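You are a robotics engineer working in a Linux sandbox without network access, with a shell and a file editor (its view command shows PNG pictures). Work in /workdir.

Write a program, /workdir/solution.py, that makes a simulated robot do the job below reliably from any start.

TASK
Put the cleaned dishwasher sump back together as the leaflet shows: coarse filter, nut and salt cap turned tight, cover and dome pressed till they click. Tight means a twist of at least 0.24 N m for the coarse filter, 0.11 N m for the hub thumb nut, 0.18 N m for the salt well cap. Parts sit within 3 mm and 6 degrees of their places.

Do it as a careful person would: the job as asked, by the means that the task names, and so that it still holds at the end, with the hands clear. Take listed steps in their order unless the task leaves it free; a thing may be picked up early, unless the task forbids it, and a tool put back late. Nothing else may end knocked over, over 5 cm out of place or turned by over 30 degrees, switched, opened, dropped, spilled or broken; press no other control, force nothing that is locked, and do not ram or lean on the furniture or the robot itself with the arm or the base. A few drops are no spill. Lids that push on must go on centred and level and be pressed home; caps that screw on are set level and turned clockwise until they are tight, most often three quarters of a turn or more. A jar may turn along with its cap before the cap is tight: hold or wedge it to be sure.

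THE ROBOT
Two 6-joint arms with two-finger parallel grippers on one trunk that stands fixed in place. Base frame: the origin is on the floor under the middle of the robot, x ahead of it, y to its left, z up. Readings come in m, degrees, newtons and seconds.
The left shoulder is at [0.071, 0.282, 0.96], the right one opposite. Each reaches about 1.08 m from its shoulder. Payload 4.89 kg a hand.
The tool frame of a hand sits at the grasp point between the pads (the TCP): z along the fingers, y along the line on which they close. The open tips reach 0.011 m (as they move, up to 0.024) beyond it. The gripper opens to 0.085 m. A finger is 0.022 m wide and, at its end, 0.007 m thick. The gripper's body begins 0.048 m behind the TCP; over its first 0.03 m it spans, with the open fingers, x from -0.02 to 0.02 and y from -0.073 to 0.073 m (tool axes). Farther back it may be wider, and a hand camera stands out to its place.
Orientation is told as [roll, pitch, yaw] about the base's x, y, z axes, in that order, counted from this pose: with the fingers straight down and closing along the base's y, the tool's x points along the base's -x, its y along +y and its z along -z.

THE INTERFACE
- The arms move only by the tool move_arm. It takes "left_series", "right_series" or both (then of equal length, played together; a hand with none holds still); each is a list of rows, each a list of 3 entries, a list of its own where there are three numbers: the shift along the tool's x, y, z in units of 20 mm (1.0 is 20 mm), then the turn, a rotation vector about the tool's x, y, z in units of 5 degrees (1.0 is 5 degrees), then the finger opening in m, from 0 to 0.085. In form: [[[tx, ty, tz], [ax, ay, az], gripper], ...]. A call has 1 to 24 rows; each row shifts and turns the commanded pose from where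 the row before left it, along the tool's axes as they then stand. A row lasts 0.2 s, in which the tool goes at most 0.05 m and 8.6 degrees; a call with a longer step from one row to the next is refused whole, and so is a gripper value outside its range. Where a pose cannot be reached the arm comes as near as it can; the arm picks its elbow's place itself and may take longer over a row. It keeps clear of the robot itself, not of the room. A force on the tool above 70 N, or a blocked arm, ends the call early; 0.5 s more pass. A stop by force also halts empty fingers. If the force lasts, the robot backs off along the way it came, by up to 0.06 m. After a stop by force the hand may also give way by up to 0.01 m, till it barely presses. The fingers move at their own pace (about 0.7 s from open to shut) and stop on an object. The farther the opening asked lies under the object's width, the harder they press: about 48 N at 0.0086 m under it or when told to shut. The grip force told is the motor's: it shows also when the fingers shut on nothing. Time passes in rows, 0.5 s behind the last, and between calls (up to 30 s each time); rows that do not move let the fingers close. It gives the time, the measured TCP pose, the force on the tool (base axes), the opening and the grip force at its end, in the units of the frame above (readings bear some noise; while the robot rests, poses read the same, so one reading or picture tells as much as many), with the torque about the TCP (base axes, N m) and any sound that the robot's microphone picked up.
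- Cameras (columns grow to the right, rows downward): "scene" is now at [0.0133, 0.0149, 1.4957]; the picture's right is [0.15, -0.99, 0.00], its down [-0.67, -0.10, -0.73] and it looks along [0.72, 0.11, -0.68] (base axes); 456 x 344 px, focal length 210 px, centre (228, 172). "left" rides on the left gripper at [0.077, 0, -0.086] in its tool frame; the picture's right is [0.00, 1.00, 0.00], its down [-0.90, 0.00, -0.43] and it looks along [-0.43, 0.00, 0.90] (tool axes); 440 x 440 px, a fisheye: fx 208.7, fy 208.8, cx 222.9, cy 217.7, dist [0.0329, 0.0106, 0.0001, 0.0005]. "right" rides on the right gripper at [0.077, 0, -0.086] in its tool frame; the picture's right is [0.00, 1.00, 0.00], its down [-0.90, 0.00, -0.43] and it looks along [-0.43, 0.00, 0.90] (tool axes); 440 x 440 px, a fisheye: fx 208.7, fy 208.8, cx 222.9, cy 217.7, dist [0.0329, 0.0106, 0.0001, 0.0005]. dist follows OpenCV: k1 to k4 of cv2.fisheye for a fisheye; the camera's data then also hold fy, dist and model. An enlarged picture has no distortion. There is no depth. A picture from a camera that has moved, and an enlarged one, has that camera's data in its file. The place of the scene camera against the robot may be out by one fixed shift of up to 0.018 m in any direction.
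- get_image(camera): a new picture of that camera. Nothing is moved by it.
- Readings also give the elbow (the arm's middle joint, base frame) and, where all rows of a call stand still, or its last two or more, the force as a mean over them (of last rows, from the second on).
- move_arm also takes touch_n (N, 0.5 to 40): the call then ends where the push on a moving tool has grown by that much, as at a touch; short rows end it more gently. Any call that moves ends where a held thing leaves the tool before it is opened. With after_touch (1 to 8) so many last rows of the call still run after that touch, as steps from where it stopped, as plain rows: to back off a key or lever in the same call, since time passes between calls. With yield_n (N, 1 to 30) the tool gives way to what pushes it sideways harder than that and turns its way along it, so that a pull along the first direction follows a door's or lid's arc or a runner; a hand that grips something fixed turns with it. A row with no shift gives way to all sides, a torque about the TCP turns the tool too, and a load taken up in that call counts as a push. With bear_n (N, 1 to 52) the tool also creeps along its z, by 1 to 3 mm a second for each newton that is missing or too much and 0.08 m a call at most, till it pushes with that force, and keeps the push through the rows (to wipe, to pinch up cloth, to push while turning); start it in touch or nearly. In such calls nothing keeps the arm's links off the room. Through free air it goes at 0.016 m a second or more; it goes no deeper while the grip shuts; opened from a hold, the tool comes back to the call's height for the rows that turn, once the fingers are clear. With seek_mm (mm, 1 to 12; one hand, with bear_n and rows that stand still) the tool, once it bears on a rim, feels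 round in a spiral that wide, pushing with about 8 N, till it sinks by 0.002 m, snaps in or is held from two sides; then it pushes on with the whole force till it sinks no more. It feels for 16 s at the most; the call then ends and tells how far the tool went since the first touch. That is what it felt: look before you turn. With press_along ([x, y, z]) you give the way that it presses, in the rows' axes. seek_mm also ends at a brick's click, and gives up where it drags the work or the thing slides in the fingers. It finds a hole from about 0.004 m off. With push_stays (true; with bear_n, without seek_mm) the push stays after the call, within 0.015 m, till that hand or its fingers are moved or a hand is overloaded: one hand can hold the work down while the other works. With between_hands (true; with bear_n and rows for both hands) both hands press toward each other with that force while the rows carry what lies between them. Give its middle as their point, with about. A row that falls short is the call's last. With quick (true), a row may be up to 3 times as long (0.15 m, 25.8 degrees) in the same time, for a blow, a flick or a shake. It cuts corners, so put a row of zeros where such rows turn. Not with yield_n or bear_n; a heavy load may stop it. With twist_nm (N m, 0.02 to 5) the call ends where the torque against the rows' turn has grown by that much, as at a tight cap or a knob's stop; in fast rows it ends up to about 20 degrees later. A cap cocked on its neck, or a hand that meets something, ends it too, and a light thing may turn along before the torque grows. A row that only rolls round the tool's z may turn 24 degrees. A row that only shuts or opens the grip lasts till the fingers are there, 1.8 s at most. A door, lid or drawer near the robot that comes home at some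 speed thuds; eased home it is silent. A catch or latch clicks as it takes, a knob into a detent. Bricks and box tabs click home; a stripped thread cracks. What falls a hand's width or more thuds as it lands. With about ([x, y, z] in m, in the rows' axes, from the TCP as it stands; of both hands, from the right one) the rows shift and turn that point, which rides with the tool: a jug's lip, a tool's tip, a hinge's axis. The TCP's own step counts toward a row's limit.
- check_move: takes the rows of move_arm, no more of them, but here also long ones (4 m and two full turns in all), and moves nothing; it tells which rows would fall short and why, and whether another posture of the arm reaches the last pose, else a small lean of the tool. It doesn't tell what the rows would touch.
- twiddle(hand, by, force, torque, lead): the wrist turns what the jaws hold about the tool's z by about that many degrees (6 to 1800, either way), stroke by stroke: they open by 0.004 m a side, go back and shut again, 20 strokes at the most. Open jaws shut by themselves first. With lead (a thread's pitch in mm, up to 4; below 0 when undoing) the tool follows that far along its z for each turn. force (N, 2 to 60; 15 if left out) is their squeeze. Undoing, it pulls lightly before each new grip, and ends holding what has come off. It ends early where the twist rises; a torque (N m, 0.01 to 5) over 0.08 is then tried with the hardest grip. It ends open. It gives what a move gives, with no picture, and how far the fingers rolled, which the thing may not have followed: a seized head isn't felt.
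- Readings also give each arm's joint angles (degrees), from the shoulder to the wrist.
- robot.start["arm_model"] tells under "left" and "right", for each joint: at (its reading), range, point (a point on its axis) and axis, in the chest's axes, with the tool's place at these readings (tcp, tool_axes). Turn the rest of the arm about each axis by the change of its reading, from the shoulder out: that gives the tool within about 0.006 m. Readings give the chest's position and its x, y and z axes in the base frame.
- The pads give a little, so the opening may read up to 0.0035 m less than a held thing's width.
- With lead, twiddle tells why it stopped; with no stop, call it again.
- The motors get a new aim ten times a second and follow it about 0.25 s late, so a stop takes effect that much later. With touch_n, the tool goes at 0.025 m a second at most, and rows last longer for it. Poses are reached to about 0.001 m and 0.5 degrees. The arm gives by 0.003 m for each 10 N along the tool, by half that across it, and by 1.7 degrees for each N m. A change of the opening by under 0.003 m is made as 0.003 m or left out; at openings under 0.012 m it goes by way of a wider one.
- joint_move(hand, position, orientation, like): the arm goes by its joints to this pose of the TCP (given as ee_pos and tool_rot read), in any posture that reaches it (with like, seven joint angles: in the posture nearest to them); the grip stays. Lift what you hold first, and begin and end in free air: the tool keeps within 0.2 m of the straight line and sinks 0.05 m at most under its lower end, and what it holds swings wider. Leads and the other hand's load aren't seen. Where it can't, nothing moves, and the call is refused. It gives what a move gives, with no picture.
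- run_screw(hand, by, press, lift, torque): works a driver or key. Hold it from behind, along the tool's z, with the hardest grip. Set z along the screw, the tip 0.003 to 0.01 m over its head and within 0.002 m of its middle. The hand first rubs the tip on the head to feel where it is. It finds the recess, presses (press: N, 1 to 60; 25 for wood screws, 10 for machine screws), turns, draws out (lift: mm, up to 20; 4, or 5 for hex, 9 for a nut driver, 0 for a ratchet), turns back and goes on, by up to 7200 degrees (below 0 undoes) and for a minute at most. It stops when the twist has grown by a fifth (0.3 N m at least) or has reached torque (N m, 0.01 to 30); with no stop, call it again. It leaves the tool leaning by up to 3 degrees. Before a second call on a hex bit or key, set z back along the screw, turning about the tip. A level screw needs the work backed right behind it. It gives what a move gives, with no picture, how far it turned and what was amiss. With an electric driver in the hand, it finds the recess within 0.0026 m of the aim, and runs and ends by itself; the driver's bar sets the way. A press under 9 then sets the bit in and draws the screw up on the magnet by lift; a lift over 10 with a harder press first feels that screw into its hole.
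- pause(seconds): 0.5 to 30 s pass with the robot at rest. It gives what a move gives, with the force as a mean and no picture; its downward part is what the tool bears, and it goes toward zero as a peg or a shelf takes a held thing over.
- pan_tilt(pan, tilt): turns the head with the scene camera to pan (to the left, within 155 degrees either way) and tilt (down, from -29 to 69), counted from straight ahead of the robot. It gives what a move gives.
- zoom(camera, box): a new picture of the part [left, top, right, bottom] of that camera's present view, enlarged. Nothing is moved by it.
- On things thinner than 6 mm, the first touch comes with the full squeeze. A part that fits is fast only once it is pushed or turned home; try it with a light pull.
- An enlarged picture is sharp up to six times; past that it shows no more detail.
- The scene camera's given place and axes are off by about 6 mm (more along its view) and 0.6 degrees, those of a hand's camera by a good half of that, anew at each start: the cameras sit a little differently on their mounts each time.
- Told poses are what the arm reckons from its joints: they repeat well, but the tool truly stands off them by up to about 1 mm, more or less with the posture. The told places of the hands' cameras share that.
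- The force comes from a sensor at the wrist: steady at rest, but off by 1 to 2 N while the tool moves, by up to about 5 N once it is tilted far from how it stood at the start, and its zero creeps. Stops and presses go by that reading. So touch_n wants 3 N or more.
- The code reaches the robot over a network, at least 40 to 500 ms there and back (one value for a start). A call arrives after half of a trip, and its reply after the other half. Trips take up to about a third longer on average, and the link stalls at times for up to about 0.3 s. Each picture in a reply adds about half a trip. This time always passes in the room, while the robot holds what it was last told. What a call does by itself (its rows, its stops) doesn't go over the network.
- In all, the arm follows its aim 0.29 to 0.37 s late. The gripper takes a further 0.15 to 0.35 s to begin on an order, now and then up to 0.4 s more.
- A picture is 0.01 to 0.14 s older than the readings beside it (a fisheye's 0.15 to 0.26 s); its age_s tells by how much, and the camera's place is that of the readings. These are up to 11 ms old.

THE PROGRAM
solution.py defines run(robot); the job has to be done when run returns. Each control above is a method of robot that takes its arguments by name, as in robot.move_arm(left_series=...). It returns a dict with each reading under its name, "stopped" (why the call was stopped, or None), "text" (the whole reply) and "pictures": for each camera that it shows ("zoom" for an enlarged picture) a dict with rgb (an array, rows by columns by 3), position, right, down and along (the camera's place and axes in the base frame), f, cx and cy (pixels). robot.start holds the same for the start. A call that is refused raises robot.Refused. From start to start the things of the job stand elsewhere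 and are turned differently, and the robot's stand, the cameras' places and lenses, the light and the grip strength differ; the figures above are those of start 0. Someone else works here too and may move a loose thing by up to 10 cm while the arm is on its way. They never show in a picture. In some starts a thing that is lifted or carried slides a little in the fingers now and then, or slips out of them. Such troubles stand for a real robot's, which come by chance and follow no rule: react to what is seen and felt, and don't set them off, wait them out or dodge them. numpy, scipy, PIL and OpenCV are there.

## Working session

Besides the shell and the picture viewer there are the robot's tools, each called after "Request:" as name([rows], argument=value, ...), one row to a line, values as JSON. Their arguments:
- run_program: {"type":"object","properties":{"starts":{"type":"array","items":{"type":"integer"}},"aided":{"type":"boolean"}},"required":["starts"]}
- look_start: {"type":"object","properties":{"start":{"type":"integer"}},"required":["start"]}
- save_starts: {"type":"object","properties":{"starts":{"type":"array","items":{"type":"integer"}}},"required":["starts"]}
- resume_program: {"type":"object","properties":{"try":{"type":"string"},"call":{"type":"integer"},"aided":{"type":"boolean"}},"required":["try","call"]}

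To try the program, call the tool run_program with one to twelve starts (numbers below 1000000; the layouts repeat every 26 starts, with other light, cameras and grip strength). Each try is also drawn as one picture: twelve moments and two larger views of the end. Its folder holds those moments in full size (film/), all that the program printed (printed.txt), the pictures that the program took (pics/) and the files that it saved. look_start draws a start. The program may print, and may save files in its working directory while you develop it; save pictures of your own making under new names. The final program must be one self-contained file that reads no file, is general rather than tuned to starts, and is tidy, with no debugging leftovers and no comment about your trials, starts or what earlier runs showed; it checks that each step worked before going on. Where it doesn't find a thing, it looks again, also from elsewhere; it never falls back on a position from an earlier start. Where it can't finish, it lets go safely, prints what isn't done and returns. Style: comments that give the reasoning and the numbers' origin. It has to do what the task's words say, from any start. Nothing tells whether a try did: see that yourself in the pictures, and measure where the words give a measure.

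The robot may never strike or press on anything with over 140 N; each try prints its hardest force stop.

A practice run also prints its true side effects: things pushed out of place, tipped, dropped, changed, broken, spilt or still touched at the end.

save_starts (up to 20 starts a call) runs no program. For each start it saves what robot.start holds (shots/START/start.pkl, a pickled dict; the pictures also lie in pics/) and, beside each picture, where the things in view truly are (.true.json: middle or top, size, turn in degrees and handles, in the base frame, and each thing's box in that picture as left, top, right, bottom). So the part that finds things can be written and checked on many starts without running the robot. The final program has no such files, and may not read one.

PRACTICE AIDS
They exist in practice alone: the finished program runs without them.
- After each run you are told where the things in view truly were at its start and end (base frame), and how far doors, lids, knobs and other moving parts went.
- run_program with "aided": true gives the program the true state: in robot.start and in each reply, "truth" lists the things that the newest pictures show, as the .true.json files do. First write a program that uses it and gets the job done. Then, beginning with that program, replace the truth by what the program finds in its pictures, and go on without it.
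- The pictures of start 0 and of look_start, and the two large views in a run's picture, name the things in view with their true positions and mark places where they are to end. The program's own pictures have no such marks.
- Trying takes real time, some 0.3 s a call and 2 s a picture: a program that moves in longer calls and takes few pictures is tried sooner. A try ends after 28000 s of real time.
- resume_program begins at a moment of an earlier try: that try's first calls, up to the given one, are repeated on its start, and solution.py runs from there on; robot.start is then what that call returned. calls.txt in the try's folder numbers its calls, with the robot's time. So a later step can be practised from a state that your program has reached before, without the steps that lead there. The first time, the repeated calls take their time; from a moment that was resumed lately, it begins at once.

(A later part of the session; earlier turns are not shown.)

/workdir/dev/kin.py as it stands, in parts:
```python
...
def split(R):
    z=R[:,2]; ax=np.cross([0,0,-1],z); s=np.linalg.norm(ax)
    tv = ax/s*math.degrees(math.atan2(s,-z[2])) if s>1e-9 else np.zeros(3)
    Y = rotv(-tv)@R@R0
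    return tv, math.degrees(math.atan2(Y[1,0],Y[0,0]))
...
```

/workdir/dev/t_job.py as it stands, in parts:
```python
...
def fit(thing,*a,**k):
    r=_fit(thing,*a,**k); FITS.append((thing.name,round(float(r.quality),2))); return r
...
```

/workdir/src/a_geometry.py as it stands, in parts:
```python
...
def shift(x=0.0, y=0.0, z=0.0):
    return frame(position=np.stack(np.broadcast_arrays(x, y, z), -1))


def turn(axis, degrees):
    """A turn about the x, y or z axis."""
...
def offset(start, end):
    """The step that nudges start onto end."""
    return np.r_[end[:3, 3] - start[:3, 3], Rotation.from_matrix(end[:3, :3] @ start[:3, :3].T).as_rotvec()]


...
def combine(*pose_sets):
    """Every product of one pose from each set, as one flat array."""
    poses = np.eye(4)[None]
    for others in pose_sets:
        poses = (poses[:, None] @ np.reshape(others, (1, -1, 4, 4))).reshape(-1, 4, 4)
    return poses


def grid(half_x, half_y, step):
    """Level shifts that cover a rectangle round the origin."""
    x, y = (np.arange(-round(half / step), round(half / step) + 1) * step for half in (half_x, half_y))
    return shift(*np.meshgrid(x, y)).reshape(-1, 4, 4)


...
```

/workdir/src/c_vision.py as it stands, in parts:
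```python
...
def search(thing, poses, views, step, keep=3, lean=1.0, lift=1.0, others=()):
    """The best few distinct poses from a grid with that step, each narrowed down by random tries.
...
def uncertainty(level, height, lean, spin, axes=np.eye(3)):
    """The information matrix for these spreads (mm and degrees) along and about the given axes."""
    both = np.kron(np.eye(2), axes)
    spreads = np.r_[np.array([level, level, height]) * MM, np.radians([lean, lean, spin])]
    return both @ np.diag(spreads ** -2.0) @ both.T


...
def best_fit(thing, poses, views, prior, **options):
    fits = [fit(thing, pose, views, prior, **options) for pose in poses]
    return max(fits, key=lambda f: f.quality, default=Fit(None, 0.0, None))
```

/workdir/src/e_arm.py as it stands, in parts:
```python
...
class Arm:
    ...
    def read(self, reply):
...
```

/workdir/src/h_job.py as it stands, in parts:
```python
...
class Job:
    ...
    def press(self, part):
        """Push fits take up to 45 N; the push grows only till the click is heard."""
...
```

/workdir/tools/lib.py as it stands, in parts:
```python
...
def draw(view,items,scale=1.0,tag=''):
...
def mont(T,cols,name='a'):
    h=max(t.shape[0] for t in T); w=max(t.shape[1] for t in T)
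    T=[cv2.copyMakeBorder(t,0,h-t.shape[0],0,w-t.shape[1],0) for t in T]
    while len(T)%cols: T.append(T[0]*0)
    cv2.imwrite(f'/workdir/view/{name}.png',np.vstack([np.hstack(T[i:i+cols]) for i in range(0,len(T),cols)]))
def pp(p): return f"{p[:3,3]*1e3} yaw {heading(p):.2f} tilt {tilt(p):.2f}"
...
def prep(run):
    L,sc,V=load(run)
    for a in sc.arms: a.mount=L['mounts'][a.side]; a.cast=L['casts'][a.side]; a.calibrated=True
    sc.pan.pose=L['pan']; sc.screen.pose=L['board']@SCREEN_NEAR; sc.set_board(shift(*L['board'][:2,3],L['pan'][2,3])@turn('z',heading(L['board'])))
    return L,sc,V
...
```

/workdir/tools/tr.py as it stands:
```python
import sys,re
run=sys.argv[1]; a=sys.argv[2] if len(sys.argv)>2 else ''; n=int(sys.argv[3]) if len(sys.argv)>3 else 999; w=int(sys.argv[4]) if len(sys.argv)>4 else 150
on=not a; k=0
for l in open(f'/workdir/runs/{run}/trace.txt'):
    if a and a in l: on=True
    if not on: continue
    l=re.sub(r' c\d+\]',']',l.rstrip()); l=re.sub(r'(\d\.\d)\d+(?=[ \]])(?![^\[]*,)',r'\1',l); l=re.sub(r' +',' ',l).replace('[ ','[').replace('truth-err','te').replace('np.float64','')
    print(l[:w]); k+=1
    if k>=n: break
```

View /workdir/view/a.png

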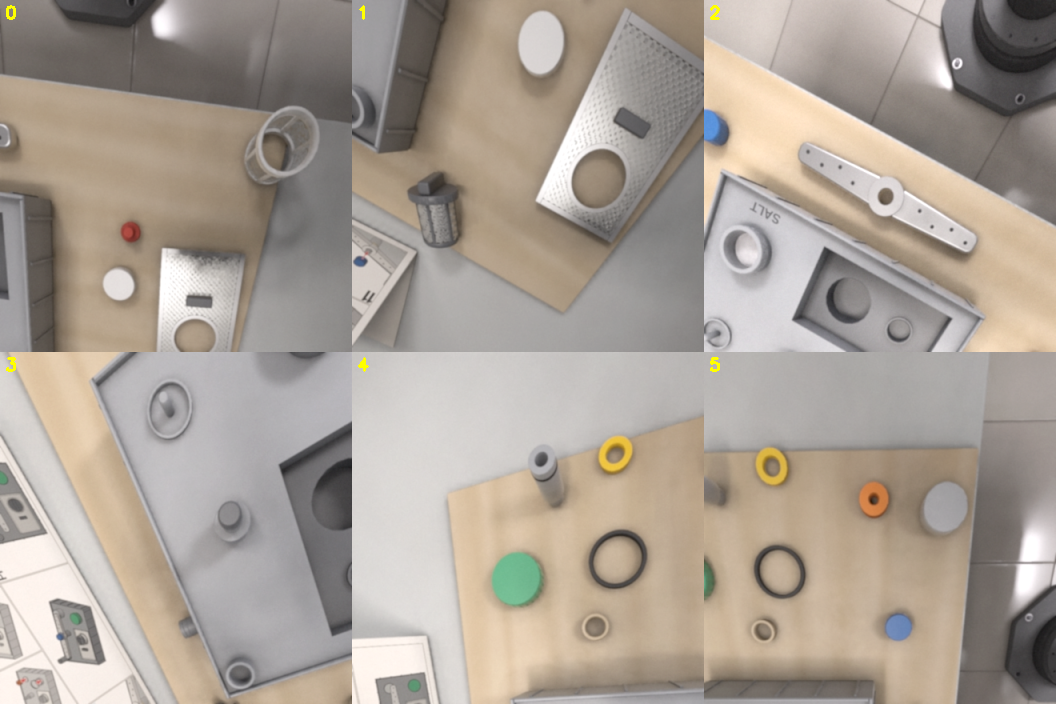

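```bash
cd /workdir && cat > tools/k7.py <<'E'
exec(open('/workdir/tools/lib.py').read())
for s in map(int,sys.argv[2:]):
    L,sc,V=prep(f'{sys.argv[1]}_start{s}'); print('start',s)
    for side in ('right','left'): print(' ',side,offset(np.eye(4),L['mounts'][side])*[1e3,1e3,1e3,57.3,57.3,57.3])
    pan=[v for v in V if v.d['tag'].startswith('survey')][0].d['pan']; print('  pan',pp(pan),V[0].d['truth'].get('sump pan',{}).get('centre'))
    for i,v in enumerate(V):
        if v.d['tag'].startswith('calib'):
            g=search(sc.pan,combine(pan,grid(0.008,0.008,0.004)),[v],0.004,keep=1,lean=0.4)
            f=best_fit(sc.pan,g+[pan],[v],uncertainty(5,5,1,1)); f=fit(sc.pan,f.pose,[v],uncertainty(10,10,2,2),widths=(.6,.5,.4,.4))
            print('  ',i,v.arm.side,round(f.quality,2),offset(pan,f.pose)*[1e3,1e3,1e3,57.3,57.3,57.3])
E
python3 tools/k7.py 025 7 5
```

```text
start 7
  right [ 1.58  3.87 -3.    0.09  0.07 -0.02]
  left [-5.57 -9.76 -2.08 -0.63  0.57 -0.47]
  pan [835.41  30.24 747.95] yaw -89.39 tilt 0.03 [0.847, 0.03, 0.812]
   2 right 0.72 [-1.98 -0.73  1.4  -0.71  0.38 -0.46]
   3 right 0.79 [-0.3  -0.13  0.4  -0.24  0.05 -0.3 ]
   4 right 0.79 [-0.54  0.86  0.24  0.17 -0.25 -0.36]
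   5 right 0.76 [-0.06  0.13 -0.06 -0.04 -0.11 -0.21]
   6 right 0.7 [-1.11 -0.02  0.22 -0.27 -0.17 -0.3 ]
   7 right 0.8 [-0.14  0.38 -0.14  0.11 -0.22 -0.28]
   11 left 0.62 [-2.36 -0.67  1.72 -0.35  0.7   0.1 ]
   12 left 0.8 [-0.01 -0.79 -0.48 -0.07  0.66 -0.13]
   13 left 0.7 [ 0.43 -0.44  0.26 -0.2  -0.61 -0.22]
   14 left 0.59 [ 0.06 -0.27  2.32 -0.3  -0.15  0.04]
   15 left 0.74 [-0.62  0.57 -0.84 -0.14  0.2   0.29]
   16 left 0.61 [ 0.75 -0.98  0.01 -0.18  0.4   0.13]
start 5
  right [-0.82  2.55 -3.21  0.09  0.46  0.19]
  left [ 0.9   1.19  0.21 -0.12  0.25 -0.22]
  pan [881.62  97.57 748.51] yaw -90.15 tilt 0.00 [0.894, 0.097, 0.812]
   2 right 0.63 [-2.42 -2.2   4.35 -0.41  0.47 -0.01]
   3 right 0.78 [-1.38 -1.45  2.28 -0.08  0.03  0.1 ]
   4 right 0.66 [-0.59 -1.72  1.56 -0.08 -0.12  0.1 ]
   5 right 0.63 [-0.55 -1.27  1.47  0.04 -0.35  0.07]
   6 right 0.64 [-2.56 -1.73  2.28 -0.22  0.28  0.05]
   7 right 0.67 [-1.05 -1.23  1.48  0.09 -0.03  0.21]
   8 right 0.61 [-0.93 -2.    2.46 -0.38  0.07  0.14]
   12 left 0.62 [-0.78 -0.4   1.81 -0.55  0.56 -0.08]
   13 left 0.76 [ 0.52 -0.06  0.31 -0.18 -0.23  0.08]
   14 left 0.68 [ 0.28 -0.37  0.83  0.19 -0.02  0.02]
   15 left 0.61 [-0.32  0.14  1.33 -0.08 -0.02 -0.04]
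   16 left 0.69 [ 0.15  0.05  0.21 -0.08  0.1   0.09]
   17 left 0.56 [ 0.02  0.93  0.17 -0.01  0.14 -0.18]
   18 left 0.65 [-0.49  0.24 -3.21  0.25  0.37  0.18]
```

```bash
cd /workdir && cat > tools/mv.py <<'E'
import sys,re
run=sys.argv[1]; sel=set()
for a in sys.argv[2].split(','):
    b=a.split('-'); sel|=set(range(int(b[0]),int(b[-1])+1))
w=int(sys.argv[3]) if len(sys.argv)>3 else 170
for l in open(f'/workdir/runs/{run}/moves.txt'):
    if int(l.split()[0]) in sel:
        l=re.sub(r" j \[.*?\]","",l); l=re.sub(r"(left|right) joints allow[^|]*\|?","",l); l=l.replace('move_arm ','').replace("'",'').replace(', ',' ').replace('{} ','')
        l=re.sub(r'stopped in row (\d+) \(\w+ hand\)',r'STOP\1',l); l=re.sub(r'the force on the tool changed by as much as was asked.*?(\||$)','touch ',l); l=re.sub(r'hardest press.*','',l)
        l=re.sub(r'pos \[(.*?)\]',lambda m:'['+' '.join(f'{float(x)*1e3:.1f}' for x in m[1].split())+']',l)
        print(l.rstrip()[:w])
E
grep -h seek_mm runs/025_start[48]/moves.txt | sed 's/ rot .*gap [0-9. ]*/ /; s/.*seek_mm.: 4, .bear_n.: 8} //' | cut -c1-330 | tail -12;  python3 tools/tr.py 025_start4 "===== hub" 16 120
```

```text
pos [0.8775, 0.1286, 0.9068] stopped in row 3 (left hand): it sank and bears again, or is held from two sides; the commanded pose is now the measured one left joints allow a turn about the tool's z of: [170.0, -180.0] | the left tool went since the first touch: [0.0022, 0.0005, -0.0007] | stopped in row 3 (left hand): it sank an
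pos [0.8765, 0.1292, 0.9065] stopped in row 3 (left hand): it sank and bears again, or is held from two sides; the commanded pose is now the measured one left joints allow a turn about the tool's z of: [170.0, -180.0] | the left tool went since the first touch: [0.0019, 0.0006, -0.0005] | stopped in row 3 (left hand): it sank an
pos [0.7863, 0.1144, 0.8156] stopped in row 3 (right hand): it sank and bears again, or is held from two sides; the commanded pose is now the measured one right joints allow a turn about the tool's z of: [170.0, -170.0] | the right tool went since the first touch: [-0.0008, -0.0009, -0.0083] | stopped in row 3 (right hand): it s
pos [0.786, 0.0992, 0.8417] stopped in row 3 (left hand): it sank and bears again, or is held from two sides; the commanded pose is now the measured one left joints allow a turn about the tool's z of: [10.0, -340.0] | the left tool went since the first touch: [-0.0021, 0.0, -0.003] | stopped in row 3 (left hand): it sank and bea
pos [0.882, 0.0249, 0.8782] stopped in row 3 (right hand): it sank and bears again, or is held from two sides; the commanded pose is now the measured one right joints allow a turn about the tool's z of: [220.0, -130.0] | the right tool went since the first touch: [-0.0049, 0.0006, -0.0291] | stops so far: 2, the hardest at 70 N 
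pos [0.8826, 0.0294, 0.8764] stopped in row 3 (left hand): it sank and bears again, or is held from two sides; the commanded pose is now the measured one left joints allow a turn about the tool's z of: [120.0, -220.0] | the left tool went since the first touch: [0.0, 0.0, -0.0015] | stops so far: 2, the hardest at 70 N | stopped
pos [0.8829, 0.0318, 0.88] stopped in row 3 (left hand): it sank and bears again, or is held from two sides; the commanded pose is now the measured one left joints allow a turn about the tool's z of: [110.0, -230.0] | the left tool went since the first touch: [0.0001, -0.0026, -0.0294] | stops so far: 2, the hardest at 70 N | st
pos [0.8874, 0.0278, 0.8985] stopped in row 3 (left hand): it sank and bears again, or is held from two sides; the commanded pose is now the measured one left joints allow a turn about the tool's z of: [170.0, -170.0] | the left tool went since the first touch: [0.0, 0.0006, -0.0067] | stops so far: 2, the hardest at 70 N | stop
[862 1877s v233] ===== hub thumb nut
[866 1886s v235] inspect hub thumb nut True [716.4 -141.0 749.4] yaw -1.9 tilt 0.0 te [-0.6 -1.0 0.4] ttilt 0 [0.79, 0.7
[866 1886s v235] carry left 0.9 pitch 0 w32 c0.9 tipz 7.0 seat
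[876 1911s v236] picked, corrected by [0.1 0.2 0.0] gap 0.0 21.9 [0.8]
[878 1914s v237] pan False [834.2 129.6 749.2] yaw -90.4 tilt 0.0 [0.26, 0.37, 0.28, 0.21, 0.2]
[880 1916s v238] pan True [834.3 129.5 749.2] yaw -90.2 tilt 0.0 [0.52, 0.59, 0.65, 0.49, 0.4]
[882 1919s v239] pan True [832.4 128.7 749.2] yaw -90.4 tilt 0.0 [0.27, 0.36, 0.28, 0.21, 0.2]
[884 1920s v240] in hand [0.1 -0.2 0.2] [0.0 -0.1 -0. ] te [-0.3 -0.4 -0.1 ] ttilt 1 [0.77, 0.77, 0.71, 0.7]
[890 1929s v240] lowered, short 13.6 F [-0.5 -1.1 0.8]
[892 1930s v241] pan False [832.4 128.7 749.2] yaw -90.4 tilt 0.0 [0.23, 0.4, 0.27, 0.19, 0.2]
[894 1933s v242] pan True [831.6 129.0 749.2] yaw -90.3 tilt 0.0 [0.51, 0.51, 0.62, 0.61, 0.6]
[896 1935s v243] pan True [829.5 128.4 749.2] yaw -90.6 tilt 0.0 [0.28, 0.44, 0.3, 0.25, 0.3]
[898 1937s v244] in hand [0.2 -0.4 0.4] [0.0 -0.4 -0. ] te [-0.0 -0.6 0.8] ttilt 1 [0.77, 0.78, 0.8, 0.6]
[904 1946s v244] lowered, short 13.6 F [-0.4 -1.6 1.5]
[906 1951s v244] lowered, short 12.5 F [0.1 -1.9 0.5]
[908 1953s v245] pan False [829.5 128.4 749.2] yaw -90.6 tilt 0.0 [0.35, 0.26, 0.31, 0.26, 0.2]
```

```bash
cd /workdir && python3 tools/mv.py 025_start4 308-316 130; python3 tools/mv.py 025_start0 388-393 130; python3 tools/tr.py 025_start4 "===== salt seal" 4 140;  python3 tools/tr.py 025_start8 "===== coarse" 24 140
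```

```text
308 right 2 [974.0 -120.9 805.0] rot [0.0 -15.9 7.3] F [-0.7 0.3 0.6] M [-0.03 -0.09 -0.03] gap 0.0165 0.1
310 right 2 [975.2 -121.8 798.7] rot [0.0 -15.9 7.3] F [0.1 0.5 -0.7] M [-0.07 -0.03 -0.05] gap 0.0165 0.1
311 right 2 [974.2 -121.9 798.8] rot [0.0 -15.9 7.3] F [-0.5 0.6 -0.5] M [-0.08 -0.09 -0.05] gap 0.0165 0.0
312 right 7 {touch_n: 4} [974.0 -121.5 779.6] rot [0.0 -16.4 7.3] F [-0.9 1.3 0.0] M [-0.17 -0.11 -0.06] gap 0.0165 0.1
313 right 2 [975.1 -121.6 779.7] rot [0.0 -16.4 7.3] F [-0.8 1.4 -0.2] M [-0.18 -0.12 -0.08] gap 0.0165 0.1
314 right 2 [973.9 -121.6 778.4] rot [0.0 -16.4 7.3] F [-1.1 0.2 0.1] M [-0.02 -0.16 -0.04] gap 0.0165 0.0
315 right 2 [974.9 -121.6 779.5] rot [0.0 -16.4 7.3] F [-0.6 0.4 0.1] M [-0.04 -0.08 -0.05] gap 0.0165 0.0
316 right 5 [974.9 -121.6 779.7] rot [0.0 -16.4 6.8] F [0.1 0.5 0.8] M [-0.01 -0.04 -0.07] gap 0.0032 33.2
388 left 2 [750.1 -194.5 798.3] rot [0.2 -8.1 -11.6] F [0.3 -1.6 0.1] M [0.25 0.08 0.05] gap 0.0166 0.0
389 left 7 {touch_n: 4} [750.3 -194.6 778.4] rot [0.2 -8.1 -11.6] F [-0.3 -2.2 0.2] M [0.33 -0.01 0.07] gap 0.0166 0.0
390 left 5 [750.8 -193.8 781.4] rot [0.0 -7.8 -11.5] F [-0.3 1.4 4.2] M [0.2 -0.03 0.08] gap 0.0048 45.3
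391 left 3 [749.5 -195.2 784.7] rot [0.0 -7.8 -11.5] F [0.9 -1.3 -1.2] M [0.2 0.13 0.02] gap 0.0044 44.2
392 left 8 [749.3 -195.7 862.9] rot [0.2 -8.3 -12.0] F [0.6 -1.2 0.3] M [0.18 0.13 0.02] gap 0.0044 44.1
393 left 17 [955.1 207.2 880.8] rot [0.0 -7.9 11.5] F [0.7 -1.6 -0.5] M [0.23 0.12 0.06] gap 0.0044 44.3
[299 626s v77] ===== salt seal
[303 637s v79] inspect salt seal True [974.5 -95.0 749.5] yaw 7.2 tilt 0.1 te [-0.4 -1.0 0.5] ttilt 0 [0.84, 0.84, 0.84, 0.8]
[303 637s v79] carry right 7.1 pitch 16 w6 c5.3 tipz 6.2 seat
[316 668s v80] TROUBLE the salt seal is not in the fingers
[239 490s v64] ===== coarse filter
[243 500s v66] inspect coarse filter True [909.6 351.8 770.5] yaw -5.9 tilt 83.3 te [-0.0 0.6 1.5] ttilt 83 [0.7, 0.7, 0.7, 0.7, 0.7, 0.42, 
[243 500s v66] carry left 4.7 pitch 115 w52 c3.5 tipz 50.3 [693.6 374.1 769.3] yaw -135.0 tilt 83.0
[252 529s v67] picked, corrected by [0.0 0.3 0.6] gap 0.0 19.1 [0.6]
[256 537s v68] in hand [0.3 0.4 -0.4] [-0.0 0.1 -0.2] te [1.9 -0.3 1.1] ttilt 83 [0.71, 0.71, 0.72, 0.6]
[260 545s v68] lowered, short 0.9 F [1.1 0.3 1.3]
[267 559s v70] inspect coarse filter True [697.4 370.2 769.7] yaw -130.5 tilt 83.6 te [0.8 -0.0 -0.3] ttilt 83 [0.66, 0.36, 0.67, 0.68, 0.67
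[267 559s v70] carry left 4.0 pitch 32 w52 c2.4 tipz 54.1 seat
[282 589s v71] picked, corrected by [-0.7 -1.1 0.2] gap 0.0 18.3 [0.7]
[284 595s v72] pan True [837.0 28.2 749.4] yaw -90.4 tilt 0.0 [0.5, 0.45, 0.59, 0.54, 0.6]
[286 596s v73] in hand [0.3 0.3 -0.2] [0.3 0.0 -0.1] te [-0.8 0.5 1.2] ttilt 1 [0.75, 0.75, 0.75, 0.5]
[292 606s v73] lowered, short 34.0 F [-0.4 -0.7 2.6]
[294 607s v74] pan True [834.9 29.5 749.4] yaw -90.0 tilt 0.0 [0.69, 0.55, 0.6, 0.51, 0.5]
[296 609s v75] in hand [0.8 0.2 -0.6] [0.4 0.3 -0.2 ] te [-0.8 0.9 1.3] ttilt 0 [0.77, 0.77, 0.65, 0.5]
[303 622s v75] lowered, short 4.4 F [-0.5 -0.9 1.7]
[310 634s v77] inspect coarse filter True [788.8 49.3 776.5] yaw -14.9 tilt 2.0 te [0.0 0.3 0.3] ttilt 0 beside 0.8 above 2.9 deg 2.0 [0.65,
[310 634s v77] stroke left pitch 0 w52 c1.8 tipz 52.7 ((180.0), 225.0)
[312 639s v78] pan True [839.1 25.1 749.4] yaw -90.3 tilt 0.0 [0.24, 0.4, 0.3, 0.32, 0.4]
[323 660s v78] TROUBLE the coarse filter is not in the fingers
[328 668s v80] inspect coarse filter True [793. 49.0 775.7] yaw -16.3 tilt 1.5 te [-0.1 1.1 0.6 ] ttilt 0 beside 4.8 above 2.1 deg 1.5 [0.3,
[328 668s v80] carry left 1.7 pitch 0 w52 c1.4 tipz 51.2 seat
[343 697s v81] TROUBLE the coarse filter is not in the fingers
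[348 705s v83] inspect coarse filter True [751.4 86.0 842.7] yaw -38.9 tilt 85.1 te [-13.8 15.8 35.7] ttilt 0 beside 24.7 above 37.3 deg 85.
[348 705s v83] carry right 5.4 pitch 52 w52 c3.7 tipz 57.7 seat
```

```bash
cd /workdir && cat > tools/k8.py <<'E'
exec(open('/workdir/tools/lib.py').read())
T=[]
for run,i,pose in (('025_start4',238,shift(.8342,.1296,.7492)@turn('z',-90.1)),('025_start8',77,shift(.8349,.0297,.7494)@turn('z',-90))):
    L,sc,V=prep(run); v=V[i]
    T.append(draw(v,[],1.22,f"{i} {v.d['tag']}")); T.append(draw(v,[(sc.pan,pose)],1.22))
mont(T,2)
E
python3 tools/k8.py
```

```text
(no output)
```

View /workdir/view/a.png

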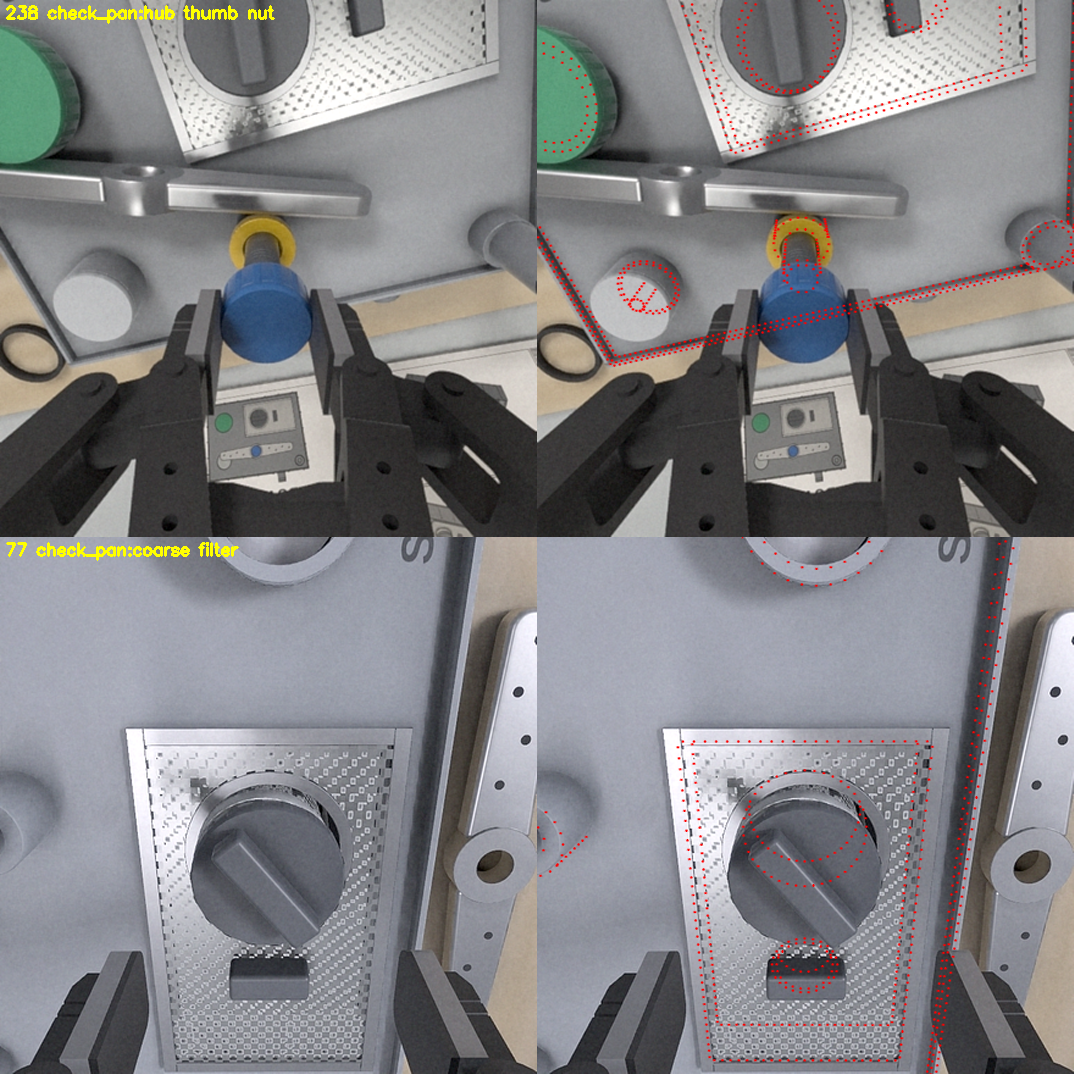

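```bash
cd /workdir; wc -l src/*.py dev/*.py; ls; ls runs 2>/dev/null | tail -20
```

```text
   246 src/a_geometry.py
   155 src/b_models.py
   302 src/c_vision.py
   101 src/d_body.py
   314 src/e_arm.py
   366 src/f_scene.py
   151 src/g_grasps.py
   306 src/h_job.py
    55 dev/base.py
    20 dev/e1.py
    16 dev/e2.py
    12 dev/e3.py
    28 dev/e4.py
    46 dev/e5.py
    31 dev/e6.py
    20 dev/e7.py
    37 dev/eh.py
   104 dev/kin.py
    47 dev/log.py
    10 dev/t_cal.py
    13 dev/t_fing.py
    54 dev/t_job.py
    27 dev/t_room.py
    11 dev/t_scr.py
    18 dev/t_survey.py
  2490 total
__pycache__
dev
mk
pics
runs
shots
solution.py
src
start0
tools
view
018_start31
018_start38
019_start2
019_start5
019_start6
020_start27
020_start38
021_start27
021_start30
022_start4
023_start4
024_start0
024_start3
024_start4
025_start0
025_start4
025_start5
025_start7
025_start8
025_start9
```

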